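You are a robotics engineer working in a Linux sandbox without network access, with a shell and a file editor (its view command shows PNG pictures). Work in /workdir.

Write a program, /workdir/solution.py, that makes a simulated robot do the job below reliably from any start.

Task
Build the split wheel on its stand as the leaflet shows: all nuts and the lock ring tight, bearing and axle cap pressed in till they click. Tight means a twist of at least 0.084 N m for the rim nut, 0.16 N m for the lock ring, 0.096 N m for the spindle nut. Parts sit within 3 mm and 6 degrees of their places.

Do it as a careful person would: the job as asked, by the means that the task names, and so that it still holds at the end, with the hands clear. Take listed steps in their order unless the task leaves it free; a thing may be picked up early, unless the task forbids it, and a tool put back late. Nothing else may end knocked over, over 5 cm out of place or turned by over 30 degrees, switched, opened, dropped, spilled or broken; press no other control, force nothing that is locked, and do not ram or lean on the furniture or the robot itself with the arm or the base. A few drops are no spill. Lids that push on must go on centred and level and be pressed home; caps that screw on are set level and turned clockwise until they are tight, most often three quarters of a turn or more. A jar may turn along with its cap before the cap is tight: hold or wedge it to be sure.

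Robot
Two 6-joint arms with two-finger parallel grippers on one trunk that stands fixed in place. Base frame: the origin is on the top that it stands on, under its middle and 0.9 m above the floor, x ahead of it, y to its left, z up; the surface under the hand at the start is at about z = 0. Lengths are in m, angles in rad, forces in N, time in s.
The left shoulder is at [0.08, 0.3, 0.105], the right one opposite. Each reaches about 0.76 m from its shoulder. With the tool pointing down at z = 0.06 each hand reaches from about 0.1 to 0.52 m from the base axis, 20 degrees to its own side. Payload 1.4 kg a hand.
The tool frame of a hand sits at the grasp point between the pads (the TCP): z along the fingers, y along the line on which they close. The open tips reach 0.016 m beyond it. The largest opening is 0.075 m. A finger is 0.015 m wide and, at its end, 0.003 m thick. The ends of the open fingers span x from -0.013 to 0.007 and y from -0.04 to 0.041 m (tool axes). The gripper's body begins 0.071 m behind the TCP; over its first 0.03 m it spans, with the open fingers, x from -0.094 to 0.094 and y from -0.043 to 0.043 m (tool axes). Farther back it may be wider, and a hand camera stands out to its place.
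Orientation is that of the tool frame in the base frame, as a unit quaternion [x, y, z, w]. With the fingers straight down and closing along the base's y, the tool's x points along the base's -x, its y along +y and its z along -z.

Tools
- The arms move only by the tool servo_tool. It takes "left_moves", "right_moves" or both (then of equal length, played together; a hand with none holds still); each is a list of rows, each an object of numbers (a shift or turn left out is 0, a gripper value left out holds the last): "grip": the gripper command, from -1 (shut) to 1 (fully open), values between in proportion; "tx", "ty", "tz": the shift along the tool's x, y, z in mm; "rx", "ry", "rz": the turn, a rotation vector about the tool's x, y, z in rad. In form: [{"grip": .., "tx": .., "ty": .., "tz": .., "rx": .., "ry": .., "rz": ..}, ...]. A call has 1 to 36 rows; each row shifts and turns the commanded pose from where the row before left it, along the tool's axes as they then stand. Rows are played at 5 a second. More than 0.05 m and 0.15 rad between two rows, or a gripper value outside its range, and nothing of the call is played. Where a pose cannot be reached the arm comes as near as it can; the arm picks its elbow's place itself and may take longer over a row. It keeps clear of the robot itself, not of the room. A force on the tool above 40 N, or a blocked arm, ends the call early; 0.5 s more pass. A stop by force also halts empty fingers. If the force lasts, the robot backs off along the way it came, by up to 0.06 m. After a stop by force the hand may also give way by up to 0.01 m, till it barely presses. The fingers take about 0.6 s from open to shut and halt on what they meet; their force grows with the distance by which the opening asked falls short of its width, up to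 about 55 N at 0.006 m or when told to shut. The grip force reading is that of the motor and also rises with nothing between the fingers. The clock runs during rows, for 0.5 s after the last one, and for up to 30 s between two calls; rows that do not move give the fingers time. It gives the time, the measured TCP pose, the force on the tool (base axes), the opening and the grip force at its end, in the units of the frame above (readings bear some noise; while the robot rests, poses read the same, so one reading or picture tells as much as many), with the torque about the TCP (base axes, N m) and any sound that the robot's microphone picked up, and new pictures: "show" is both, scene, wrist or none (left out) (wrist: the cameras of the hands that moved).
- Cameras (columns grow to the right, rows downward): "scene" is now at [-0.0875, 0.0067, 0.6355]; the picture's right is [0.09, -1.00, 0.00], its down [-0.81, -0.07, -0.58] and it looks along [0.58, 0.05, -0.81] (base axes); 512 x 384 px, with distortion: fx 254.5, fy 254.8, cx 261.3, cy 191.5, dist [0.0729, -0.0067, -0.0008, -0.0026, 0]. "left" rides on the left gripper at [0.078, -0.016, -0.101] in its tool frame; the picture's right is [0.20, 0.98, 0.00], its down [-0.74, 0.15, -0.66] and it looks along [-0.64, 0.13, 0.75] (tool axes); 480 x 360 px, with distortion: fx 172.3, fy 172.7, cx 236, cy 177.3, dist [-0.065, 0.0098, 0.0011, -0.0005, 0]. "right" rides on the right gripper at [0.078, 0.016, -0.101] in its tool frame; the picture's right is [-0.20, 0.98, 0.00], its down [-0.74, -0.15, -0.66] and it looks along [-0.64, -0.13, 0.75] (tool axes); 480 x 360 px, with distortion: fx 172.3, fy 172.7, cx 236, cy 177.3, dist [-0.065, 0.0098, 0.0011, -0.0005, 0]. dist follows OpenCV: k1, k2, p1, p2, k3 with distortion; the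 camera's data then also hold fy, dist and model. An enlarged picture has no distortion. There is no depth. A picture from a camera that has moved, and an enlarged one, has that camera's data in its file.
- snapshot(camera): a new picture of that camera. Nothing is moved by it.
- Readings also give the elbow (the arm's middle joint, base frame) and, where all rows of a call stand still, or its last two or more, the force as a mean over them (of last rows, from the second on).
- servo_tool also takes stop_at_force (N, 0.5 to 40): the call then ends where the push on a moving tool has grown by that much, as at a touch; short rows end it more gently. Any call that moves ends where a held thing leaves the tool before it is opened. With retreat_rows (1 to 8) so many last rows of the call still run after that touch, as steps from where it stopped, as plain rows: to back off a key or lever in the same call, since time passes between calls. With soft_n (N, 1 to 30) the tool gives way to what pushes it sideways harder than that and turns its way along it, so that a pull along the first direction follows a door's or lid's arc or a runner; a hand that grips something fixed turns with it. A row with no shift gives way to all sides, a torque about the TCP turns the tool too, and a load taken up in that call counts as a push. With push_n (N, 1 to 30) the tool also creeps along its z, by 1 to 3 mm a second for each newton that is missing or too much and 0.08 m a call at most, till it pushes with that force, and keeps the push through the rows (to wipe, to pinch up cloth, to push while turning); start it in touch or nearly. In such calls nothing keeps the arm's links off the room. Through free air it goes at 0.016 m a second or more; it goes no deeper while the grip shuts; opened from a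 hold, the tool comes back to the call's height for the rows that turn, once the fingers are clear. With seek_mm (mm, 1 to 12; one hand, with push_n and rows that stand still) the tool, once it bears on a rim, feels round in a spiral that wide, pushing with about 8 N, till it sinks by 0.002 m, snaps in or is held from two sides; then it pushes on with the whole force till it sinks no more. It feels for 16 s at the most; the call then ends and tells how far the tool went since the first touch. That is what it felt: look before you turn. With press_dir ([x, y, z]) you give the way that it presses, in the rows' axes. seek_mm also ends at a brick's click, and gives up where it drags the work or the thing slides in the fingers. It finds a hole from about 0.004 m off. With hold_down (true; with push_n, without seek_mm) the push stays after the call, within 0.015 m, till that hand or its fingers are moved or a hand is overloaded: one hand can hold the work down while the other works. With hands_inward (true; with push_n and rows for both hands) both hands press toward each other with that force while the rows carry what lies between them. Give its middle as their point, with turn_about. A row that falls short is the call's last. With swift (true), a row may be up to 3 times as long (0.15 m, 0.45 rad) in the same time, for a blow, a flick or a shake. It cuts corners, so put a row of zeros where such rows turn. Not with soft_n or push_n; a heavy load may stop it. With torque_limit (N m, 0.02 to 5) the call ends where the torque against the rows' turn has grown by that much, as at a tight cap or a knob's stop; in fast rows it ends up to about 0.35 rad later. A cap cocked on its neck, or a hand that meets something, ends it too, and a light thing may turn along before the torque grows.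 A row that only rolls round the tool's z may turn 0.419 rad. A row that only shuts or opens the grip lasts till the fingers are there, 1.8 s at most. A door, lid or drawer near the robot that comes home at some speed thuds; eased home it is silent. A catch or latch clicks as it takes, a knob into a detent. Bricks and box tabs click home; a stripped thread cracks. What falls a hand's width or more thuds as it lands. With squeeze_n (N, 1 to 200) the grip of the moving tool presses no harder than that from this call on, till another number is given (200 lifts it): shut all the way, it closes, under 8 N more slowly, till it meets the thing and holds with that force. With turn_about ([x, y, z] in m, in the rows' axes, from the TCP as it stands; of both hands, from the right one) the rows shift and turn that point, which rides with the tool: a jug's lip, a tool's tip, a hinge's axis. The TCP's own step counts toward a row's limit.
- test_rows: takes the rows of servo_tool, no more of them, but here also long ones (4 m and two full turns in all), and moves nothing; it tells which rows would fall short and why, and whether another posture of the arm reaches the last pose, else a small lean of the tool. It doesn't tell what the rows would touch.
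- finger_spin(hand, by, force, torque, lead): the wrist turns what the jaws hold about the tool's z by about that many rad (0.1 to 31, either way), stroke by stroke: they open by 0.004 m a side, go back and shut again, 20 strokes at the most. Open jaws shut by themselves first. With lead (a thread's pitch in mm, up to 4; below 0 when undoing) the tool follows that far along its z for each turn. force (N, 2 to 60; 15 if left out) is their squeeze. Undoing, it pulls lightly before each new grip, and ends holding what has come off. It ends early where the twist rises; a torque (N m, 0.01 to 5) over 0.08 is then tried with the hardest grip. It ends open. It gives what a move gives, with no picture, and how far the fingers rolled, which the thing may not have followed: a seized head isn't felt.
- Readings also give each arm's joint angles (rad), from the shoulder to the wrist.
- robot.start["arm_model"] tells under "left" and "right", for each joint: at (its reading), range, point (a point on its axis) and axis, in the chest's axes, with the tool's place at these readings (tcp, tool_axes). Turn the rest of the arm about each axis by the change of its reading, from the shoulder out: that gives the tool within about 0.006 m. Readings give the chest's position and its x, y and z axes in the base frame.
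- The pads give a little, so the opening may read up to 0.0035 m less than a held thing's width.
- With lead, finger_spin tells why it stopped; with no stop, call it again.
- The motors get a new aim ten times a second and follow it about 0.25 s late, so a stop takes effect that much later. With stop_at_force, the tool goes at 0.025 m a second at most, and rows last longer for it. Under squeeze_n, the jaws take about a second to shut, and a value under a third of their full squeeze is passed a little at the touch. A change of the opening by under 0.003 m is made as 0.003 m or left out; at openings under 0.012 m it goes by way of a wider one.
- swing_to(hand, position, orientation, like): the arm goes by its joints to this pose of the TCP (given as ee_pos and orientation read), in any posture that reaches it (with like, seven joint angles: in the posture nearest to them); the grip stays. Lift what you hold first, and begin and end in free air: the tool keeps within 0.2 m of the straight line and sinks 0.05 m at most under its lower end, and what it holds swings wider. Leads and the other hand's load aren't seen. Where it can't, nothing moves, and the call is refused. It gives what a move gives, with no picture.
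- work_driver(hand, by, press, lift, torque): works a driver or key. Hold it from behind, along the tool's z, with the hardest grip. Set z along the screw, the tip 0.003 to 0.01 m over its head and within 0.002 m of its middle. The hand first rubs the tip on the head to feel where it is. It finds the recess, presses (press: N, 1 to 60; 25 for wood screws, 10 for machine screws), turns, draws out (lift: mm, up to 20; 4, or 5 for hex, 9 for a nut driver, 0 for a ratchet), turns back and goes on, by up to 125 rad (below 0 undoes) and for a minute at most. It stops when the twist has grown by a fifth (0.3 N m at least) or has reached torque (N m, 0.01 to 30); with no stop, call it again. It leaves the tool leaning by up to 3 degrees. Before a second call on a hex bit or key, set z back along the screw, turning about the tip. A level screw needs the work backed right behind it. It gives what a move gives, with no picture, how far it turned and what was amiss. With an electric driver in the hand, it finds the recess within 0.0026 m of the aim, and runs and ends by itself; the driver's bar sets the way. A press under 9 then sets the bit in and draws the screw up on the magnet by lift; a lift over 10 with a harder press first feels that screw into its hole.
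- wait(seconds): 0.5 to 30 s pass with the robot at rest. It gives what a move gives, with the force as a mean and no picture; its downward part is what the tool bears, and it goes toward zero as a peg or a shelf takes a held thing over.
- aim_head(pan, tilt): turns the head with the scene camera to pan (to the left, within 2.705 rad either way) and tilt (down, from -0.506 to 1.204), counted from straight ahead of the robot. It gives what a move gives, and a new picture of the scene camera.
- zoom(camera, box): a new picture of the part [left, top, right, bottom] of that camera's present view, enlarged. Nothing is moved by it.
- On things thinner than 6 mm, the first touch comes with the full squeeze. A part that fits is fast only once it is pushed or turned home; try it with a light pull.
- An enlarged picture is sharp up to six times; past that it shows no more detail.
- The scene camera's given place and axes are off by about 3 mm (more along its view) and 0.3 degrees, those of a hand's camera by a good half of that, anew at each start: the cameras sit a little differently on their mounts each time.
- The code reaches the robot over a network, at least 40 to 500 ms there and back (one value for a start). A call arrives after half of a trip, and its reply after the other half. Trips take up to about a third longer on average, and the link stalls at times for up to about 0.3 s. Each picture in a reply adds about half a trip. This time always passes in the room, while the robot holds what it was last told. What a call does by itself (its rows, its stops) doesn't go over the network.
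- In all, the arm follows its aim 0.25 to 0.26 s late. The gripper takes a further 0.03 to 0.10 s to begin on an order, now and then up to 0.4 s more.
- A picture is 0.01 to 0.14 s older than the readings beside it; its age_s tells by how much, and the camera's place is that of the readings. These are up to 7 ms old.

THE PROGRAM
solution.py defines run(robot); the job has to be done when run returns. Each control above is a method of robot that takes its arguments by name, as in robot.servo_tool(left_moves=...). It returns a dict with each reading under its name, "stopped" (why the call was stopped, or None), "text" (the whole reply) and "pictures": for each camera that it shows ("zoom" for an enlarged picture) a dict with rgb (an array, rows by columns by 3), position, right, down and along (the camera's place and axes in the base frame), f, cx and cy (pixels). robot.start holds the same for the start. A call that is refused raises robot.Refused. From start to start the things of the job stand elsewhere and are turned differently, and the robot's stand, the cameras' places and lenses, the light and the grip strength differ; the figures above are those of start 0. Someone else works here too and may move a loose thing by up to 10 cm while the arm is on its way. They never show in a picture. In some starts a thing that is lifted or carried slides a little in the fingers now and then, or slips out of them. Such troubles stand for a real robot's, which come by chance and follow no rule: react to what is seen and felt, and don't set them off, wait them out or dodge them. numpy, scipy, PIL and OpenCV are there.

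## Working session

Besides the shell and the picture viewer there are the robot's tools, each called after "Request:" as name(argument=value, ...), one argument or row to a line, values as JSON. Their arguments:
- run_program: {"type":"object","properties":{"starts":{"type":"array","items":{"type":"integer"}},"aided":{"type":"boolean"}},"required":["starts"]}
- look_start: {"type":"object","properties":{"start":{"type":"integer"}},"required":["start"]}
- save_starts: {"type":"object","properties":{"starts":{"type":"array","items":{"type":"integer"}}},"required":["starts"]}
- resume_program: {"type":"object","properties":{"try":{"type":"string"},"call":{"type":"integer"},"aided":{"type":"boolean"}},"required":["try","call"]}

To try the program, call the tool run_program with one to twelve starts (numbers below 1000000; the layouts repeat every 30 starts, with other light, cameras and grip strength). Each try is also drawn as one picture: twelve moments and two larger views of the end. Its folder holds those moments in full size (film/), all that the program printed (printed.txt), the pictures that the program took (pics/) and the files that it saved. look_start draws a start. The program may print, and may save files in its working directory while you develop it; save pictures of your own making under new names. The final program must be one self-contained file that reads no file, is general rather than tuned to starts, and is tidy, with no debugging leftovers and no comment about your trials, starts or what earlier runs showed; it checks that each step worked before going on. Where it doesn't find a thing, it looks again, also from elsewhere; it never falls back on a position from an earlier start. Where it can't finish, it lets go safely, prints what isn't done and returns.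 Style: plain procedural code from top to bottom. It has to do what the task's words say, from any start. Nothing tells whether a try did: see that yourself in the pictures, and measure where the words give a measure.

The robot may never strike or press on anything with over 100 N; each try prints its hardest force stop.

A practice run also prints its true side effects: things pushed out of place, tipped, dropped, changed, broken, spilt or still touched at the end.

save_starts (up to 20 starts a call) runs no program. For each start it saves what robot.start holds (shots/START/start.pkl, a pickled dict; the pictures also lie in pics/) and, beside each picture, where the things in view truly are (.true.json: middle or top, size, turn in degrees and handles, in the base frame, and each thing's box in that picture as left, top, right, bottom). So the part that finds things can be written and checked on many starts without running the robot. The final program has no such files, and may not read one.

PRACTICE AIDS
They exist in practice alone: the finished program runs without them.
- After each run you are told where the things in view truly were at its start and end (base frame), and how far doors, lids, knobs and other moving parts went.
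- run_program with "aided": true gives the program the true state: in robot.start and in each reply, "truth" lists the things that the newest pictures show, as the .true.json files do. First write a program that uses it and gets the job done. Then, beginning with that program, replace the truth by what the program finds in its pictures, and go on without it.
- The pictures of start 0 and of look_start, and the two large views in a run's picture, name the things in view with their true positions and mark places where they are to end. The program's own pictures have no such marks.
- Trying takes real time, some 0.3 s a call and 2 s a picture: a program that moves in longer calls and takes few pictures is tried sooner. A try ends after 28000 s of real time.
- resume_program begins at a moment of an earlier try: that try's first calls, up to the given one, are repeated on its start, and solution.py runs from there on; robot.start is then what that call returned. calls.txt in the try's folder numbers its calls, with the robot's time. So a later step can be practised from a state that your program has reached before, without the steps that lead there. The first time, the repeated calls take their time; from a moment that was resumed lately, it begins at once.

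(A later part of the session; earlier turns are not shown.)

```bash
cd /workdir && cat src/a_head.py src/b_vision.py
```

```text
"""Builds the split wheel on its stand, step by step as the leaflet shows.

The scene camera maps the kit. Each hand then calibrates itself against that map with its own
camera, and every grasp and fitting is aimed by matching models of the parts to a close picture.
"""
from types import SimpleNamespace as Thing

import cv2
import numpy as np
from scipy.ndimage import map_coordinates
from scipy.spatial.transform import Rotation

MM = 0.001
DEG = np.pi / 180
UP = np.array([0.0, 0.0, 1.0])
BOARD = 9 * MM
TIP = 16 * MM
OPENING = 75 * MM
STUD_CIRCLE = 50 * MM


def ring(inner, outer, height):
    return [(inner, 0), (outer, 0), (outer, height), (inner, height)]


def bolt_circle(radius, count, first):
    angles = (first + np.arange(count) * 360 / count) * DEG
    return [(radius * np.cos(a), radius * np.sin(a)) for a in angles]


# Shapes in mm. profile: the (radius, height) outline that is turned about the part's axis;
# marks: further circles (radius, height, x, y); period: the turn after which it looks the same.
SHAPES = {
    "hub": dict(profile=[(0, 0), (25, 0), (25, 15.7), (68.8, 15.7), (68.8, 18.4), (61, 18.4), (61, 46),
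                         (59.05, 50.4), (17, 50.4), (17, 93.6), (15.8, 95.2), (13.9, 95.2), (13.2, 88),
                         (9.3, 88), (9.3, 49), (5, 49), (5, 126), (4.2, 127.1), (0, 127.1)], period=90),
    "stud": dict(profile=[(0, 0), (3.9, 0), (3.9, 21.6), (3, 22.9), (0, 22.9)]),
    "tyre": dict(profile=[(61.5, 2), (70, 0), (80, 0.5), (88.4, 4.8), (91.6, 12), (92, 18.5), (91.6, 25),
                          (88.4, 32.2), (80, 36.5), (70, 37), (61.5, 35)]),
    "outer rim": dict(profile=[(17.6, 0), (59, 0), (59, 6), (68.7, 6), (68.7, 9), (23, 9), (23, 19), (17.6, 19)],
                      marks=[(4.55, 9, x, y) for x, y in bolt_circle(50, 4, 45)], period=90),
    "rim washer": dict(profile=ring(4.5, 8.5, 2)),
    "rim nut": dict(profile=ring(4.2, 6.5, 10), hexagon=True, period=60),
    "disc spacer": dict(profile=ring(17.8, 22.3, 8)),
    "brake rotor": dict(profile=[(17.8, 0), (54.8, 0), (54.8, 3), (23.7, 3), (23.7, 9), (17.8, 9)]),
    "lock ring": dict(profile=ring(17.3, 23.5, 9)),
    "spacer tube": dict(profile=ring(5.5, 7.9, 38)),
    "hub bearing": dict(profile=ring(5.4, 12.8, 8), marks=[(10.6, 8, 0, 0)]),
    "axle spacer": dict(profile=ring(5.8, 8.9, 10)),
    "wide washer": dict(profile=ring(5.5, 12.5, 3)),
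    "spindle nut": dict(profile=ring(5.2, 8.5, 9), hexagon=True, period=60),
    "axle cap": dict(profile=[(0, 0), (8.5, 0), (8.5, 11), (5.6, 14.1), (0, 14.1)]),
}


# ---------------------------------------------------------------- poses

def pose(position=(0, 0, 0), turn=(0, 0, 0)):
    """A 4 x 4 pose from a position and a rotation vector."""
    T = np.eye(4)
    T[:3, :3] = Rotation.from_rotvec(turn).as_matrix()
    T[:3, 3] = position
    return T


def nudged(T, step):
    """T shifted by step[:3] and turned about its own origin by step[3:], both in the outer axes."""
    out = pose(T[:3, 3] + step[:3], step[3:])
    out[:3, :3] = out[:3, :3] @ T[:3, :3]
    return out


def raised(T, height):
    return pose(height * UP) @ T


def difference(A, B):
    """The step that nudges B into A."""
    turn = Rotation.from_matrix(A[..., :3, :3] @ np.swapaxes(B[..., :3, :3], -1, -2)).as_rotvec()
    return np.concatenate([A[..., :3, 3] - B[..., :3, 3], turn], -1)


def inverse(T):
    return np.linalg.inv(T)


def carried(T, points):
    return points @ np.swapaxes(T[..., :3, :3], -1, -2) + T[..., None, :3, 3]


def unit(v):
    return v / (np.linalg.norm(v, axis=-1, keepdims=True) + 1e-12)


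def heading(T):
    return np.arctan2(T[1, 0], T[0, 0])


def lean(T):
    return np.arccos(np.clip(T[2, 2], -1, 1))


def wrapped(angle, period=2 * np.pi):
    return (angle + period / 2) % period - period / 2


def spread(xy=0.0, z=0.0, tilt=0.0, yaw=0.0):
    """The covariance of a pose from its uncertainties in mm and degrees."""
    return np.diag(np.array([xy * MM, xy * MM, z * MM, tilt * DEG, tilt * DEG, yaw * DEG]) ** 2)


# ---------------------------------------------------------------- models of the parts and the fingers

def profile_of(kind):
    return np.array(SHAPES[kind]["profile"], float) * MM


def radius_of(kind):
    return profile_of(kind)[:, 0].max()


def height_of(kind):
    return profile_of(kind)[:, 1].max()


def section_of(kind):
    """The signed distance (m) to the profile, on a grid of 0.25 mm that begins 20 mm under the foot."""
    shape = SHAPES[kind]
    if "section" not in shape:
        corners = np.array(shape["profile"], float) + [0, 20]
        filled = np.zeros((corners.max(0)[::-1] * 4 + 80).astype(int), np.uint8)
        cv2.fillPoly(filled, [np.rint(corners * 4).astype(np.int32)], 1)
        outside, inside = (cv2.distanceTransform(m, cv2.DIST_L2, 5) for m in (1 - filled, filled))
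        shape["section"] = (outside - np.maximum(inside - 1, 0)) * MM / 4
    return shape["section"]


def distance_to(kind, points):
    """How far points in the part's own frame lie outside it; good up to 20 mm."""
    section = section_of(kind)
    column = np.rint(np.hypot(points[..., 0], points[..., 1]) * 4000).astype(int)
    row = np.rint(points[..., 2] * 4000).astype(int) + 80
    return section[np.clip(row, 0, section.shape[0] - 1), np.minimum(column, section.shape[1] - 1)]


def solids_of(part):
    """The (kind, pose) pairs that make up a part."""
    solids = [(part.kind, part.pose)]
    if part.kind == "hub":
        solids += [("stud", part.pose @ pose((x, y, 50.4 * MM))) for x, y in bolt_circle(STUD_CIRCLE, 4, 45)]
    return solids


def outline(kind, eye, spacing):
    """Points and tangents of the edges and silhouettes that face the eye, all in the part's frame."""
    shape, profile = SHAPES[kind], profile_of(kind)
    sides = np.roll(profile, -1, 0) - profile
    normals = unit(np.c_[sides[:, 1], -sides[:, 0]])
    points, tangents = [], []

    def add_circle(radius, centre, faces=None):
        angles = np.linspace(0, 2 * np.pi, int(np.clip(2 * np.pi * radius / spacing, 16, 160)), endpoint=False)
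        out = np.c_[np.cos(angles), np.sin(angles), 0 * angles]
        on = out * radius + centre
        keep = np.ones(len(on), bool)
        if faces is not None:
            a, b = (((eye - on) * (out * n[0] + UP * n[1])).sum(1) > 0 for n in faces)
            keep = (a != b) | (a & b & (faces[0] @ faces[1] < 0.75))
        points.append(on[keep])
        tangents.append(np.cross(UP, out)[keep])

    def add_line(a, b):
        count = int(np.clip(np.linalg.norm(b - a) / spacing, 2, 20))
        points.append(np.linspace(a, b, count + 2)[1:-1])
        tangents.append(np.tile(unit(b - a), (count, 1)))

    for i, (r, z) in enumerate(profile):
        before, after = normals[i - 1], normals[i]
        if r == 0 or before[0] * after[1] <= before[1] * after[0]:
            continue
        if shape.get("hexagon") and r == profile[:, 0].max():
            corners = np.array([(x, y, z) for x, y in bolt_circle(r / np.cos(30 * DEG), 6, 0)])
            middles = (corners + np.roll(corners, -1, 0)) / 2
            facing = ((eye - middles) * middles)[:, :2].sum(1) > 0
            for k in range(6):
                if facing[k] or (eye[2] - z) * (2 * (z > 0) - 1) > 0:
                    add_line(corners[k], corners[(k + 1) % 6])
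                if z == 0 and facing[k] != facing[k - 1]:
                    add_line(corners[k], corners[k] + UP * sides[i, 1])
            continue
        add_circle(r, UP * z, (before, after))
        if after[0] > 0.9999 and sides[i, 1] > 3 * MM and np.hypot(*eye[:2]) > r:
            for side in (1, -1):
                angle = np.arctan2(eye[1], eye[0]) + side * np.arccos(r / np.hypot(*eye[:2]))
                foot = np.array([r * np.cos(angle), r * np.sin(angle), z])
                add_line(foot, foot + UP * sides[i, 1])
    for r, z, x, y in shape.get("marks", []):
        add_circle(r * MM, np.array([x, y, z]) * MM)
    return np.vstack(points), np.vstack(tangents)


def finger_back(z):
    """The tool x of a finger's sloping edge at the tool z."""
    return np.interp(z, np.array([-60, -40, -20, 0, 16]) * MM, np.array([-94, -62, -41, -20, -5]) * MM)


def finger_thickness(z):
    return np.interp(z, np.array([-60, 0, 16]) * MM, np.array([33, 7, 3]) * MM)


def in_fingers(points, width):
    """Which points of the tool frame lie in the fingers or the gripper's body, with a little to spare."""
    x, y, z = points[..., 0], np.abs(points[..., 1]) - width / 2, points[..., 2]
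    return ((z < TIP + MM) & (x < 8 * MM) & (x > finger_back(z) - MM)
            & ((y > -0.5 * MM) | (z < -58 * MM)) & (y < finger_thickness(z) + 1.5 * MM))


def hidden(points, eye, solids, tool=None, width=0.0):
    """Which points the solids or the fingers hide from the eye."""
    rays, reach = unit(eye - points), np.linalg.norm(eye - points, axis=1)
    out = np.zeros(len(points), bool)
    if tool is not None:
        steps = np.arange(70, 160, 1.5) * MM
        along = carried(inverse(tool), eye - steps[:, None] * rays[:, None])
        out = (in_fingers(along, width) & (steps < reach[:, None] + MM)).any(1)
    for kind, T in solids:
        size = np.hypot(radius_of(kind), height_of(kind) / 2)
        steps = np.cumsum(np.minimum(0.3 * 1.15 ** np.arange(100), 2.5)) * MM
        steps = steps[steps < 2 * size]
        start, way = carried(inverse(T), points), rays @ T[:3, :3]
        to_middle = UP * height_of(kind) / 2 - start
        nearest = np.clip((to_middle * way).sum(1), 0, reach)
        near = ~out & (np.linalg.norm(to_middle - nearest[:, None] * way, axis=1) < size)
        lengths = np.maximum(nearest[near] - size, 0)[:, None] + steps
        along = start[near, None] + lengths[..., None] * way[near, None]
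        out[near] = (distance_to(kind, along) < -0.2 * MM).any(1)
    return out


# ---------------------------------------------------------------- pictures

def camera_pose(picture):
    T = pose(picture["position"])
    T[:3, :3] = Rotation.from_matrix(np.c_[picture["right"], picture["down"], picture["along"]]).as_matrix()
    return T


def view_of(picture, camera):
    """An enlarged picture, ready for matching, as taken from the given camera pose."""
    rgb = picture["rgb"].astype(np.float32)
    return Thing(pose=camera, f=picture["f"], centre=np.array([picture["cx"], picture["cy"]]), rgb=rgb,
                 tones=np.sqrt(cv2.GaussianBlur(rgb, (0, 0), 0.8) + 10), edges=None)


def project(view, points):
    seen = carried(inverse(view.pose), points)
    return view.centre + view.f * seen[..., :2] / np.maximum(seen[..., 2:], 1e-3)


def in_view(view, points, margin=4):
    pixels = project(view, points)
    return ((pixels > margin) & (pixels < np.array(view.rgb.shape[1::-1]) - 1 - margin)).all(-1)


def zoom_box(lens, camera, points, least):
    """The box of the plain picture that holds the points, at least so many pixels wide."""
    seen = carried(inverse(camera), np.asarray(points, float))
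    xy = np.clip(seen[:, :2] / np.maximum(seen[:, 2:], 1e-3), -1.6, 1.6)
    r2 = (xy ** 2).sum(1, keepdims=True)
    pixels = [lens["cx"], lens["cy"]] + lens["f"] * xy * (1 + lens["dist"][0] * r2 + lens["dist"][1] * r2 ** 2)
    size = np.array(lens["rgb"].shape[1::-1])
    low, high = np.clip(pixels.min(0), 0, size), np.clip(pixels.max(0), 0, size)
    half = size * np.clip(((high - low) / size).max(), least / size[0], 0.8) / 2
    middle = np.clip((low + high) / 2, half, size - half)
    return [int(v) for v in np.r_[middle - half, middle + half]]


def edge_maps(tones):
    """Edge strength from 0 to 1 for each of eight directions."""
    gx, gy = cv2.Sobel(tones, -1, 1, 0) / 8, cv2.Sobel(tones, -1, 0, 1) / 8
    xx, xy, yy = (gx * gx).sum(2), (gx * gy).sum(2), (gy * gy).sum(2)
    strength, direction = np.sqrt(xx + yy), np.arctan2(2 * xy, xx - yy)
    crest = np.clip(2.5 * (strength / (cv2.GaussianBlur(strength, (0, 0), 2.5) + 0.01) - 0.8), 0, 1)
    weight = crest * (xx + yy) / (xx + yy + 0.2 ** 2)
    return np.array([weight * np.exp(4 * (np.cos(direction - k * np.pi / 4) - 1)) for k in range(8)], np.float32)


def direction_bins(normals):
    return np.rint(np.arctan2(normals[:, 1], normals[:, 0]) / (np.pi / 8)).astype(int) % 8


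def nearest_edges(view, pixels, normals, reach):
    """How far along each normal the picture's edge lies, and whether there is one."""
    steps = np.arange(-reach - 1, reach + 1.1, 0.5)
    line = pixels[:, None] + steps[:, None] * normals[:, None]
    tones = np.stack([map_coordinates(view.tones[..., c], [line[..., 1], line[..., 0]], order=1, mode="nearest")
                      for c in range(3)], -1)
    slope = np.linalg.norm(tones[:, 2:] - tones[:, :-2], axis=-1)
    peaks = (slope[:, 1:-1] >= slope[:, :-2]) & (slope[:, 1:-1] > slope[:, 2:])
    best = np.argmax(peaks * slope[:, 1:-1] * np.exp(-(steps[2:-2] / reach) ** 2), 1) + 1
    a, b, c = (slope[np.arange(len(best)), best + k] for k in (-1, 0, 1))
    return steps[best + 1] + 0.25 * (a - c) / np.minimum(a - 2 * b + c, -1e-6), peaks.any(1) & (b > 0.12)


def visible_edges(view, parts, others, tool=None, width=0.0):
    """For each part, the points and tangents (in its own frame) of the edges that the view shows."""
    eye, found = view.pose[:3, 3], []
    solids = [solid for part in list(parts) + list(others) for solid in solids_of(part)]
    for part in parts:
        points, tangents = [], []
        for kind, T in solids_of(part):
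            on, along = outline(kind, carried(inverse(T), eye[None])[0], 4 * np.linalg.norm(T[:3, 3] - eye) / view.f)
            points.append(carried(T, on))
            tangents.append(along @ T[:3, :3].T)
        points, tangents = np.vstack(points), np.vstack(tangents)
        keep = in_view(view, points)
        if keep.any():
            keep[keep] = ~hidden(points[keep], eye, solids, tool, width)
        found.append((carried(inverse(part.pose), points[keep]), tangents[keep] @ part.pose[:3, :3]))
    return found


def pixel_motion(view, points, centre):
    """How the pixels of the points move with a step about the centre: an array of n x 2 x 6."""
    seen = carried(inverse(view.pose), points)
    axes = view.pose[:3, :3].T
    shift = view.f / seen[:, 2, None, None] * (axes[:2] - (seen[:, :2] / seen[:, 2:])[..., None] * axes[2])
    return np.concatenate([shift, np.cross((points - centre)[:, None], shift)], -1)


def edge_pixels(view, points, tangents):
    pixels = project(view, points)
    along = unit(project(view, points + 0.1 * MM * tangents) - pixels)
    return pixels, np.c_[along[:, 1], -along[:, 0]]


def root_of(covariance):
    values, vectors = np.linalg.eigh(covariance)
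    keep = values > 1e-12
    return vectors[:, keep] * np.sqrt(values[keep])


def search_step(view, points, tangents, centre, covariance):
    """The step that best lays the edges on the picture, by a random search that narrows down."""
    root, rng = root_of(covariance), np.random.default_rng(len(points))
    if len(points) < 12 or root.size == 0:
        return np.zeros(6)
    if view.edges is None:
        view.edges = edge_maps(view.tones)
    chosen = rng.permutation(len(points))[:350]
    pixels, normals = edge_pixels(view, points[chosen], tangents[chosen])
    motion = (pixel_motion(view, points[chosen], centre) @ root).astype(np.float32)
    effect = np.einsum("nai,naj->ij", motion, motion) / len(motion)
    mean, scatter, bins = np.zeros(len(effect)), np.eye(len(effect)), direction_bins(normals)
    for attempt in range(16):
        blur = np.sqrt(np.trace(effect @ scatter))
        if blur < 0.8:
            break
        shrink = max(1, int(blur / 6))
        maps = np.array([cv2.GaussianBlur(cv2.resize(m, None, fx=1 / shrink, fy=1 / shrink, interpolation=cv2.INTER_AREA),
                                          (0, 0), max(0.2 * blur / shrink, 0.6)) for m in view.edges])
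        tries = rng.multivariate_normal(mean, scatter, 1200 if attempt else 5000).astype(np.float32)
        u, v = (np.clip((pixels[:, k] + 0.5 + tries @ motion[:, k].T) / shrink, 0, maps.shape[2 - k] - 1).astype(int)
                for k in (0, 1))
        score = np.log(maps[bins, v, u].mean(1) + 1e-4) - 0.006 * (tries ** 2).sum(1)
        elite = tries[np.argsort(-score)[:45]]
        mean, scatter = elite.mean(0), 0.2 * scatter + 0.9 * np.atleast_2d(np.cov(elite.T))
    return root @ mean


def refine(sightings, movers, reaches=(4, 3, 2, 2)):
    """Fits poses to edges. Each mover has a pose, the pose expected of it, and that one's covariance.

    A sighting has a view, edges in a part's frame, place() that gives that part's and the camera's
    pose, and the movers (with a sign) that move the part in the picture. Leaves each mover's pose
    and remaining covariance, and each sighting's share of edges that matched.
    """
    roots = [root_of(m.doubt) for m in movers]
    ends = np.cumsum([0] + [root.shape[1] for root in roots])
    column = {id(m): (slice(ends[i], ends[i + 1]), roots[i]) for i, m in enumerate(movers)}
    sightings = [s for s in sightings if len(s.points)]
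    for reach in reaches if sightings else ():
        rows, offsets, found = [], [], []
        for s in sightings:
            T, s.view.pose = s.place()
            points = carried(T, s.points)
            pixels, normals = edge_pixels(s.view, points, s.tangents @ T[:3, :3].T)
            offset, ok = nearest_edges(s.view, pixels, normals, reach)
            row = np.zeros((len(points), ends[-1]))
            for mover, sign, frame in s.movers:
                span, root = column[id(mover)]
                axes = np.kron(np.eye(2), frame[:3, :3])
                motion = pixel_motion(s.view, points, (frame @ mover.pose)[:3, 3])
                row[:, span] = sign * np.einsum("na,nai->ni", normals, motion) @ axes @ root
            rows.append(row), offsets.append(offset), found.append(ok & in_view(s.view, points, 2))
        rows, offsets, found = np.vstack(rows), np.concatenate(offsets), np.concatenate(found)
        pull = np.concatenate([np.linalg.lstsq(root, difference(m.expected, m.pose), rcond=None)[0]
                               for m, root in zip(movers, roots)])
        change = np.zeros(ends[-1])
        for scale in reach / np.array([1.5, 2.5, 3.0]):
            weights = found / (1 + ((offsets - rows @ change) / scale) ** 2) ** 2 / 1.5 ** 2
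            remaining = np.linalg.inv(rows.T @ (rows * weights[:, None]) + np.eye(ends[-1]))
            change = remaining @ (rows.T @ (weights * offsets) + pull)
        for m in movers:
            span, root = column[id(m)]
            m.pose, m.left = nudged(m.pose, root @ change[span]), root @ remaining[span, span] @ root.T
        matched = found & (np.abs(offsets - rows @ change) < 1.0)
        for s, part in zip(sightings, np.split(matched, np.cumsum([len(s.points) for s in sightings]))):
            s.match = part.mean()
    for s in sightings:
        s.view.pose = s.place()[1]
```

```bash
cd /workdir && cat src/c_arm.py src/d_look.py dv.py
```

```text
# ---------------------------------------------------------------- the arm and its calibration

JOINTS = [0, 1, 3, 4, 5, 6]


def screw(axes, points, angles):
    """The motions of turning by the angles about the axes through the points."""
    T = np.tile(np.eye(4), (len(angles), 1, 1))
    T[:, :3, :3] = Rotation.from_rotvec(angles[:, None] * axes).as_matrix()
    T[:, :3, 3] = points - T[:, :3, :3] @ points
    return T


def links(arm, q, errors=None):
    """For rows of joint angles: the motion of each link from the model's posture, and the tool's pose.

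    The errors hold a small step for each joint and the tool, and how far three joints sag under their lever.
    """
    q = np.atleast_2d(q)
    T, chain = np.eye(4), []
    if errors is not None:
        errors = np.broadcast_to(errors, (len(q), 45))
        ideal, tool = links(arm, q)
        wrist = carried(ideal[4], arm.points[5:])[:, 0]
        q = q.copy()
        for k in (1, 2, 3):
            lever = wrist - carried(ideal[k], arm.points[k:k + 1])[:, 0]
            q[:, k] += errors[:, 41 + k] * (np.hypot(lever[:, 0], lever[:, 1]) - 0.25 * (k < 3)) / 0.25
    for k in range(7):
        if errors is not None:
            centre = arm.points[k] if k < 6 else arm.home[:3, 3]
            slip = np.tile(np.eye(4), (len(q), 1, 1))
            slip[:, :3, :3] = Rotation.from_rotvec(errors[:, 6 * k + 3:6 * k + 6].copy()).as_matrix()
            slip[:, :3, 3] = centre - slip[:, :3, :3] @ centre + errors[:, 6 * k:6 * k + 3]
            T = T @ slip
        if k < 6:
            T = T @ screw(arm.axes[k], arm.points[k], q[:, k] - arm.rest[k])
            chain.append(T)
    return chain, T @ arm.home


def joints_for(arm, targets):
    """Joint readings that truly bring the tool to each target, and how far they stay from their limits."""
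    targets = np.reshape(targets, (-1, 4, 4))
    wrist = carried(targets, carried(inverse(arm.home), arm.points[5:]))[:, 0] - arm.points[0]
    bearing = np.arctan2(wrist[:, 1], wrist[:, 0])
    q = np.tile([0, 0.6, 1.2, 1.2, np.pi / 2, 0], (len(targets), 1))
    q[:, 0] = bearing * np.sign(arm.axes[0, 2])
    q[:, 5] = wrapped(np.arctan2(-targets[:, 0, 1], targets[:, 1, 1]) - bearing) * np.sign(arm.axes[5, 2])
    for _ in range(12):
        chain, tool = links(arm, q, arm.errors)
        miss = difference(targets, tool)
        if np.abs(miss).max() < 2e-5:
            break
        axes = np.stack([T[:, :3, :3] @ axis for T, axis in zip(chain, arm.axes)], 1)
        points = np.stack([carried(T, point[None])[:, 0] for T, point in zip(chain, arm.points)], 1)
        J = np.concatenate([np.cross(axes, tool[:, None, :3, 3] - points), axes], 2)
        step = np.linalg.solve(J @ np.swapaxes(J, 1, 2) + 1e-5 * np.eye(6), J @ miss[..., None])[..., 0]
        q += step / np.maximum(1, np.abs(step).max(1, keepdims=True) / 0.4)
    room = np.minimum(q - arm.limits[:, 0], arm.limits[:, 1] - q).min(1)
    return q, np.where(np.abs(miss).max(1) < 0.5 * MM, room, -1.0)


def note_readings(arm, reply):
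    arm.reading = pose(reply[arm.name + "_ee_pos"], Rotation.from_quat(reply[arm.name + "_orientation"]).as_rotvec())
    arm.q = np.array(reply[arm.name + "_joint angles"])[JOINTS]
    arm.width = reply[arm.name + "_grip_width"]
    arm.force = np.array(reply[arm.name + "_wrist_force"])


def make_arm(robot, name):
    start, model = robot.start, robot.start["arm_model"][name]
    chest = pose(start["chest position"])
    chest[:3, :3] = np.array(start["chest axes"]).T
    home = pose(model["tcp"], Rotation.from_matrix(np.array(model["tool_axes"]).T).as_rotvec())
    arm = Thing(name=name, home=chest @ home, rest=np.array(model["at"])[JOINTS],
                limits=np.array(model["range"])[JOINTS], lens=start["pictures"][name],
                axes=unit(np.array(model["axis"])[JOINTS] @ chest[:3, :3].T),
                points=carried(chest, np.array(model["point"])[JOINTS]),
                errors=np.zeros(45), play=np.zeros(6), held=None, calibrated=False)
    note_readings(arm, start)
    arm.aim = arm.reading
    arm.mount = inverse(arm.reading) @ camera_pose(arm.lens)
    arm.doubt = np.zeros((45, 45))
    for k in range(7):
        block = spread(5, 5, 0.7, 0.7) if k == 0 else spread(1, 1, 0.25, 0.25)
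        if k < 6:
            block[3:, 3:] += np.outer(arm.axes[k], arm.axes[k]) * (1.5 * DEG) ** 2
        arm.doubt[6 * k:6 * k + 6, 6 * k:6 * k + 6] = block
    arm.doubt[42:, 42:] = np.eye(3) * (0.6 * DEG) ** 2
    return arm


def modelled_tool(arm):
    return links(arm, arm.q, arm.errors)[1][0] @ inverse(links(arm, arm.q)[1][0]) @ arm.reading


def tool_pose(arm):
    """Where the tool truly is: the reading, the calibration, and what the last look showed beyond both."""
    return nudged(modelled_tool(arm), arm.play)


def error_effects(arm):
    tools = links(arm, np.tile(arm.q, (46, 1)), arm.errors + 1e-5 * np.eye(46, 45))[1]
    return difference(tools[:45], tools[45]).T / 1e-5


def tool_doubt(arm):
    effects = error_effects(arm)
    return effects @ arm.doubt @ effects.T + spread(0.6, 0.5, 0.15, 0.15)


def learn_tool(arm, seen, remaining):
    """Takes in a fit of the tool's pose that began from modelled_tool and tool_doubt."""
    doubt = tool_doubt(arm)
    gain = arm.doubt @ error_effects(arm).T @ np.linalg.inv(doubt)
    arm.errors = arm.errors + gain @ difference(seen, modelled_tool(arm))
    arm.doubt = arm.doubt - gain @ (doubt - remaining) @ gain.T
    arm.play = difference(seen, modelled_tool(arm))


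# ---------------------------------------------------------------- looking with a hand's camera

def mover(T, doubt):
    return Thing(pose=T, expected=T, doubt=doubt, left=doubt)


def take_picture(world, arm, points, least):
    camera = modelled_tool(arm) @ arm.mount
    box = zoom_box(arm.lens, camera, points, least)
    return view_of(world.robot.zoom(camera=arm.name, box=box)["pictures"]["zoom"], camera)


def match_view(world, arm, view, wanted=(), grip_doubt=None):
    """Fits the tool, the wanted parts (pairs of part and doubt) and the held part to a picture.

    Changes nothing. Returns the fit: its tool, and for each part its pose and share of matched edges.
    """
    tool = mover(modelled_tool(arm), tool_doubt(arm))
    view.pose = tool.pose @ arm.mount
    doubts = {id(part): doubt for part, doubt in wanted}
    parts = [p for p in world.parts if p.state != "lost" and p is not arm.held and (
        id(p) in doubts or np.linalg.norm(project(view, p.pose[None, :3, 3])[0] - view.centre) < 2.5 * view.f)]
    fits = [mover(p.pose, doubts.get(id(p), p.doubt)) for p in parts]
    for fit, part in zip(fits, parts):
        fit.kind, fit.part = part.kind, part
    grip = mover(arm.grip, grip_doubt) if arm.held else None
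    outside = np.eye(4)

    def edges():
        view.pose = tool.pose @ arm.mount
        held = [Thing(kind=arm.held.kind, pose=tool.pose @ grip.pose)] if grip else []
        return visible_edges(view, fits + held, [], tool.pose, arm.width)

    def search(members, seen, centre, doubt):
        points = np.vstack([carried(T, on) for T, (on, _) in zip(members, seen)])
        tangents = np.vstack([along @ T[:3, :3].T for T, (_, along) in zip(members, seen)])
        return search_step(view, points, tangents, centre, doubt)

    seen = edges()
    if grip:
        axes = np.kron(np.eye(2), tool.pose[:3, :3])
        T = tool.pose @ grip.pose
        grip.pose = nudged(grip.pose, axes.T @ search([T], seen[-1:], T[:3, 3], axes @ grip.doubt @ axes.T))
    step = search([f.pose for f in fits], seen, tool.pose[:3, 3], tool.doubt)
    tool.pose = nudged(tool.pose, -step)
    view.pose = tool.pose @ arm.mount
    for fit, its in zip(fits, seen):
        if id(fit.part) in doubts:
            fit.pose = nudged(fit.pose, search([fit.pose], [its], fit.pose[:3, 3], fit.doubt))
    for reaches in ((4, 3), (2, 2)):
        seen = edges()
        sightings = [Thing(view=view, points=on, tangents=along, match=0.0,
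                           place=lambda fit=fit: (fit.pose, tool.pose @ arm.mount),
                           movers=[(fit, 1, outside), (tool, -1, outside)]) for fit, (on, along) in zip(fits, seen)]
        if grip:
            sightings.append(Thing(view=view, points=seen[-1][0], tangents=seen[-1][1], match=0.0,
                                   place=lambda: (tool.pose @ grip.pose, tool.pose @ arm.mount),
                                   movers=[(grip, 1, tool.pose)]))
        members = fits + [grip] * bool(grip)
        refine(sightings, [tool] + members, reaches)
    for member, s in zip(members, sightings):
        member.match, member.count = s.match, len(s.points)
    count = sum(f.count for f in fits)
    return Thing(tool=tool, grip=grip, count=count, of={id(f.part): f for f in fits},
                 match=sum(f.match * f.count for f in fits) / max(count, 1))
import sys,glob,pickle,time,json,os
import numpy as np, cv2
from PIL import Image
np.set_printoptions(precision=2,suppress=True,linewidth=190)
exec(compile(''.join(open(f).read() for f in sorted(glob.glob('/workdir/src/*.py'))),'/tmp/all.py','exec'),globals())
open('/tmp/all.py','w').write(''.join(open(f).read() for f in sorted(glob.glob('/workdir/src/*.py'))))
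def tile(ims,cols,out='/tmp/m.png'):
    h=max(i.shape[0] for i in ims);w=max(i.shape[1] for i in ims)
    M=np.zeros((h*((len(ims)+cols-1)//cols),w*cols,3),np.uint8)
    for k,i in enumerate(ims): M[k//cols*h:k//cols*h+i.shape[0],k%cols*w:k%cols*w+i.shape[1]]=i
    Image.fromarray(M).save(out)
TRUE=[('hub',.314,.092,.009),('tyre',.324,.294,.009),('disc spacer',.244,-.01,.009),('lock ring',.244,-.08,.009),('hub bearing',.308,-.022,.009),('axle spacer',.308,-.07,.009),('wide washer',.23,.176,.018),('spindle nut',.219,.114,.009),('spacer tube',.24,-.158,.009),('axle cap',.402,.186,.009),('outer rim',.352,-.178,.009),('brake rotor',.262,-.279,.019)]+[('rim washer',x,.422,.018) for x in(.272,.312,.352,.392)]+[('rim nut',x,y,.009) for x in(.36,.402) for y in(-.018,-.062)]
def true_world():
    return Thing(parts=[Thing(kind=k,pose=pose(p),state='loose',doubt=spread(0.1,0.1,0,0.1)) for k,*p in TRUE])
def mmdeg(x): return np.r_[x[:3]*1000,np.degrees(x[3:])]
def draw(view,fit,arm,text=''):
    im=view.rgb.astype(np.uint8).copy();fits=list(fit.of.values())
    held=[Thing(kind=arm.held.kind,pose=fit.tool.pose@fit.grip.pose)] if fit.grip else []
    for f,(on,_) in zip(fits+held,visible_edges(view,fits+held,[],fit.tool.pose,arm.width)):
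        uv=np.rint(project(view,carried(f.pose,on))).astype(int)
        im[uv[:,1],uv[:,0]]=(0,255,0) if held and f is held[0] else (255,0,255)
    cv2.putText(im,text,(3,12),0,0.4,(255,255,0),1)
    return im
```

View /workdir/start0/pics/000_scene.png

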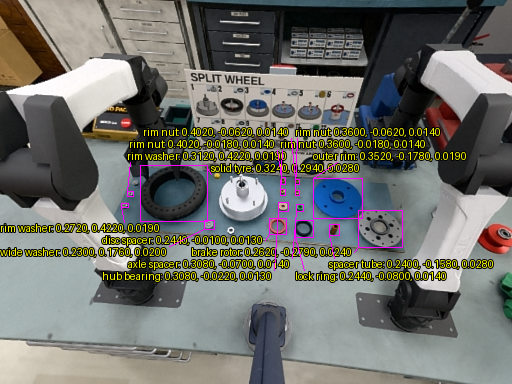

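```bash
cd /workdir && cat solution.py; ls runs/003_start0/pics runs/007_start1/pics runs/006_start0/pics runs/008_start0/pics | grep -v json | tr '\n' ' '; cat mont.py; cat runs/007_start1/calls.txt | head -30
```

```text
import numpy as np, pickle, time
from scipy.spatial.transform import Rotation as Rot
LOG=[]
def proj(p,P):
    d=np.array(P)-p['position']
    x,y=d@p['right']/(d@p['along']),d@p['down']/(d@p['along'])
    k=p['dist']; r2=x*x+y*y; s=1+k[0]*r2+k[1]*r2*r2
    return p['cx']+p['f']*(x*s+2*k[2]*x*y+k[3]*(r2+2*x*x)),p['cy']+p['fy']*(y*s+k[2]*(r2+2*y*y)+2*k[3]*x*y)
def run(robot):
    p=robot.start['pictures']['scene']
    def rec(r): LOG.append(r);return r
    rec(robot.start)
    rec(robot.servo_tool(left_moves=[{'grip':1}]));rec(robot.zoom(camera='left',box=[170,100,310,205]))
    rec(robot.servo_tool(left_moves=[{'grip':-0.3}]));rec(robot.zoom(camera='left',box=[170,100,310,205]))
    rec(robot.servo_tool(left_moves=[{'grip':-1}]));rec(robot.zoom(camera='left',box=[170,100,310,205]))
    rec(robot.servo_tool(left_moves=[{'grip':-0.3,'tz':-15},{'tz':-15}]))
    P=np.array([0.24,-0.07,0.24]);z=np.array([0.2,-1,0.2]);z/=np.linalg.norm(z)
    v=P-0.08*z-p['position'];v-=z*(v@z);v/=np.linalg.norm(v)
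    for x in (-v,np.cross(v,z),np.cross(z,v)):
        R=np.c_[x,np.cross(z,x),z]
        try: r=rec(robot.swing_to(hand='left',position=list(P),orientation=list(Rot.from_matrix(R).as_quat())))
        except robot.Refused as e: print(e);continue
        r=rec(robot.wait(seconds=0.7));print(r['left_joint angles'],r['left_ee_pos'])
        u,w=proj(p,P-0.11*z)
        rec(robot.zoom(camera='scene',box=[int(u-84),int(w-63),int(u+84),int(w+63)]))
        u,w=proj(p,P-0.02*z)
        rec(robot.zoom(camera='scene',box=[int(u-42),int(w-32),int(u+43),int(w+32)]))
    pickle.dump(LOG,open('log.pkl','wb'))
runs/003_start0/pics: 000_left.png 000_right.png 000_scene.png 002_scene.png 003_zoom.png 004_zoom.png 005_zoom.png 006_zoom.png 007_zoom.png 008_zoom.png 009_zoom.png 010_zoom.png 011_zoom.png  runs/006_start0/pics: 000_left.png 000_right.png 000_scene.png 046_left.png 047_zoom.png 049_left.png 051_zoom.png 053_left.png 054_zoom.png 057_left.png 058_zoom.png 060_left.png 061_zoom.png 064_left.png 065_zoom.png 067_left.png 068_zoom.png 071_left.png 072_zoom.png 074_left.png 075_zoom.png 077_left.png 078_zoom.png 081_left.png 082_zoom.png 085_left.png 086_zoom.png 088_left.png 089_zoom.png 092_left.png 093_zoom.png 095_left.png 096_zoom.png 099_left.png 100_zoom.png 102_left.png 103_zoom.png  runs/007_start1/pics: 000_left.png 000_right.png 000_scene.png 003_zoom.png 006_zoom.png 008_zoom.png 010_zoom.png 013_zoom.png 015_zoom.png 017_zoom.png 020_zoom.png 021_zoom.png 022_zoom.png  runs/008_start0/pics: 000_left.png 000_right.png 000_scene.png 002_zoom.png 004_zoom.png 006_zoom.png 012_zoom.png 013_zoom.png import sys
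from PIL import Image, ImageDraw
import os
def mont(files,cols,out='/tmp/m.png',scale=1.0):
    ims=[Image.open(f).convert('RGB') for f in files]
    w=int(max(i.width for i in ims)*scale);h=int(max(i.height for i in ims)*scale)
    rows=(len(ims)+cols-1)//cols
    M=Image.new('RGB',(w*cols,h*rows))
    for k,(f,i) in enumerate(zip(files,ims)):
        if scale!=1: i=i.resize((int(i.width*scale),int(i.height*scale)),Image.LANCZOS)
        ImageDraw.Draw(i).text((2,2),os.path.basename(f)[:-4],fill=(255,255,0))
        M.paste(i,((k%cols)*w,(k//cols)*h))
    M.save(out)
if __name__=='__main__':
    mont(sys.argv[3:],int(sys.argv[1]),scale=float(sys.argv[2]))
1 0.9 s swing_to
2 2.5 s servo_tool
3 2.6 s zoom
4 5.3 s servo_tool
5 5.5 s zoom
6 7.6 s servo_tool
7 7.7 s zoom
8 9.4 s servo_tool
9 9.5 s zoom
10 11.4 s servo_tool
11 11.5 s zoom
12 13.2 s servo_tool
13 13.3 s zoom
14 16.4 s servo_tool
15 16.5 s zoom
16 19.0 s servo_tool
17 19.1 s zoom
18 19.3 s zoom
19 19.5 s zoom
```

```bash
cd /workdir && python3 -c "
import pickle,json
s=pickle.load(open('shots/0/start.pkl','rb'))
print(s.keys())
print(json.dumps(s['arm_model'])[:2500])
print(s['text'][:1500])
"; cat shots/0/pics/*scene*.true.json | head -60
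```

```text
dict_keys(['stopped', 'text', 'time', 'left_ee_pos', 'left_orientation', 'left_wrist_force', 'left_torque', 'left_grip_width', 'left_gripper_force', 'left_joint angles', 'left_elbow', 'right_ee_pos', 'right_orientation', 'right_wrist_force', 'right_torque', 'right_grip_width', 'right_gripper_force', 'right_joint angles', 'right_elbow', 'chest position', 'chest axes', 'head pan, tilt', 'pictures', 'arm_model'])
{"left": {"at": [0.00785, 0.08133, 0.00017, 1.75283, 1.32209, 1.56573, 0.00541], "range": [[-2.58309, 3.01942], [-1.53589, 2.05949], [0.0, 0.0], [0.03491, 3.05433], [-1.53589, 1.53589], [0.03491, 3.10669], [-2.05949, 2.05949]], "point": [[0.06, 0.3, -0.0409], [0.08, 0.2998, 0.0], [0.08, 0.2998, 0.0], [0.1015, 0.2997, 0.2632], [0.3536, 0.2977, 0.2573], [0.392, 0.2974, 0.1827], [0.352, 0.2975, 0.148]], "axis": [[0.0, 0.0, -1.0], [0.0078, 1.0, 0.0], [0.0, 0.0, 0.0], [0.0078, 1.0, 0.0], [0.0078, 1.0, 0.0], [0.9999, -0.0078, -0.0148], [0.0148, 0.0049, 0.9999]], "slides": [false, false, false, false, false, false, false], "tcp": [0.3061, 0.297, 0.0177], "tool_axes": [[-0.9999, 0.0024, 0.0148], [0.0023, 1.0, -0.005], [-0.0148, -0.0049, -0.9999]]}, "right": {"at": [0.00593, 0.46042, 0.0, 1.2816, 1.431, 1.56504, 0.00401], "range": [[-2.58309, 3.01942], [-1.53589, 2.05949], [0.0, 0.0], [0.03491, 3.05433], [-1.53589, 1.53589], [0.03491, 3.10669], [-2.05949, 2.05949]], "point": [[0.06, -0.3, -0.0409], [0.08, -0.2999, 0.0], [0.08, -0.2999, 0.0], [0.1973, -0.2991, 0.2365], [0.449, -0.2976, 0.2539], [0.4861, -0.2974, 0.1787], [0.4455, -0.2975, 0.1446]], "axis": [[0.0, 0.0, 1.0], [-0.006, 1.0, 0.0], [0.0, 0.0, 0.0], [-0.006, 1.0, 0.0], [-0.006, 1.0, 0.0], [-0.9995, -0.006, 0.0315], [-0.0315, 0.0056, -0.9995]], "slides": [false, false, false, false, false, false, false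], "tcp": [0.3974, -0.2968, 0.0151], "tool_axes": [[-0.9995, -0.002, 0.0315], [-0.0018, 1.0, 0.0057], [-0.0315, 0.0056, -0.9995]]}}
time: 0.0
left_ee_pos: [0.3061, 0.2969, 0.1226]
left_orientation: [0.001, 1.0, -0.003, -0.007]
left_wrist_force: [0.4, 0.6, 0.7]
left_torque: [0.03, 0.04, -0.01]
left_grip_width: 0.0749
left_gripper_force: 0.0
left_joint angles: [0.007, 0.082, 0.0, 1.752, 1.323, 1.566, 0.005]
left_elbow: [0.1011, 0.3001, 0.3681]
right_ee_pos: [0.3976, -0.2969, 0.1201]
right_orientation: [-0.001, 1.0, 0.003, -0.016]
right_wrist_force: [0.3, 0.1, 0.6]
right_torque: [-0.02, 0.01, -0.01]
right_grip_width: 0.0749
right_gripper_force: 0.0
right_joint angles: [0.005, 0.461, 0.0, 1.281, 1.431, 1.566, 0.003]
right_elbow: [0.1969, -0.2988, 0.3419]
chest position: [0.0002, -0.0, 0.105]
chest axes: [[1.0, 0.0, 0.0], [0.0, 1.0, 0.0], [0.0, 0.0, 1.0]]
head pan, tilt: [0.091, 0.948]
{"time_s": 0.0, "things": [{"name": "solid tyre", "centre": [0.324, 0.294, 0.028], "size": [0.184, 0.184, 0.037], "yaw": -90.0, "tilt": 0, "foot_top_z": [0.009, 0.046], "box": [140, 165, 207, 221]}, {"name": "outer rim", "centre": [0.352, -0.178, 0.019], "size": [0.138, 0.138, 0.019], "yaw": -90.0, "tilt": 0, "foot_top_z": [0.009, 0.028], "box": [313, 178, 362, 218]}, {"name": "rim washer", "centre": [0.272, 0.422, 0.019], "size": [0.017, 0.017, 0.002], "yaw": -90.0, "tilt": 0, "foot_top_z": [0.018, 0.02], "box": [121, 203, 128, 207]}, {"name": "rim washer", "centre": [0.312, 0.422, 0.019], "size": [0.017, 0.017, 0.002], "yaw": -90.0, "tilt": 0, "foot_top_z": [0.018, 0.02], "box": [127, 191, 133, 196]}, {"name": "rim washer", "centre": [0.352, 0.422, 0.019], "size": [0.017, 0.017, 0.002], "yaw": -90.0, "tilt": 0, "foot_top_z": [0.018, 0.02]}, {"name": "disc spacer", "centre": [0.244, -0.01, 0.013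], "size": [0.045, 0.045, 0.008], "yaw": -90.0, "tilt": 0, "foot_top_z": [0.009, 0.017], "box": [269, 218, 286, 234]}, {"name": "brake rotor", "centre": [0.262, -0.279, 0.024], "size": [0.11, 0.11, 0.009], "yaw": -90.0, "tilt": 0, "foot_top_z": [0.019, 0.028], "box": [358, 210, 402, 247]}, {"name": "spacer tube", "centre": [0.24, -0.158, 0.028], "size": [0.016, 0.016, 0.038], "yaw": -90.0, "tilt": 0, "foot_top_z": [0.009, 0.047], "box": [329, 224, 339, 235]}, {"name": "axle spacer", "centre": [0.308, -0.07, 0.014], "size": [0.018, 0.018, 0.01], "yaw": -90.0, "tilt": 0, "foot_top_z": [0.009, 0.019], "box": [296, 204, 303, 211]}, {"name": "wide washer", "centre": [0.23, 0.176, 0.02], "size": [0.025, 0.025, 0.003], "yaw": -90.0, "tilt": 0, "foot_top_z": [0.018, 0.021], "box": [204, 220, 214, 229]}, {"name": "rim nut", "centre": [0.36, -0.018, 0.014], "size": [0.013, 0.015, 0.01], "yaw": -90.0, "tilt": 0, "foot_top_z": [0.009, 0.019], "box": [280, 189, 285, 195]}, {"name": "rim nut", "centre": [0.36, -0.062, 0.014], "size": [0.013, 0.015, 0.01], "yaw": -90.0, "tilt": 0, "foot_top_z": [0.009, 0.019], "box": [295, 190, 299, 195]}, {"name": "rim nut", "centre": [0.402, -0.018, 0.014], "size": [0.013, 0.015, 0.01], "yaw": -90.0, "tilt": 0, "foot_top_z": [0.009, 0.019], "box": [281, 177, 285, 184]}, {"name": "rim nut", "centre": [0.402, -0.062, 0.014], "size": [0.013, 0.015, 0.01], "yaw": -90.0, "tilt": 0, "foot_top_z": [0.009, 0.019], "box": [295, 179, 299, 184]}, {"name": "lock ring", "centre": [0.244, -0.08, 0.014], "size": [0.048, 0.048, 0.009], "yaw": -90.0, "tilt": 0, "foot_top_z": [0.009, 0.018], "box": [295, 220, 313, 237]}, {"name": "hub bearing", "centre": [0.308, -0.022, 0.013], "size": [0.026, 0.026, 0.008], "yaw": -90.0, "tilt": 0, "foot_top_z": [0.009, 0.017], "box":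 [278, 202, 288, 211]}]}
```

```bash
cd /workdir && python3 mont.py 3 1 runs/003_start0/pics/00[3-9]_zoom.png runs/003_start0/pics/01[01]_zoom.png && cp /tmp/m.png /tmp/m1.png && python3 mont.py 3 1 runs/007_start1/pics/0*_zoom.png && cp /tmp/m.png /tmp/m2.png
```

```text
(no output)
```

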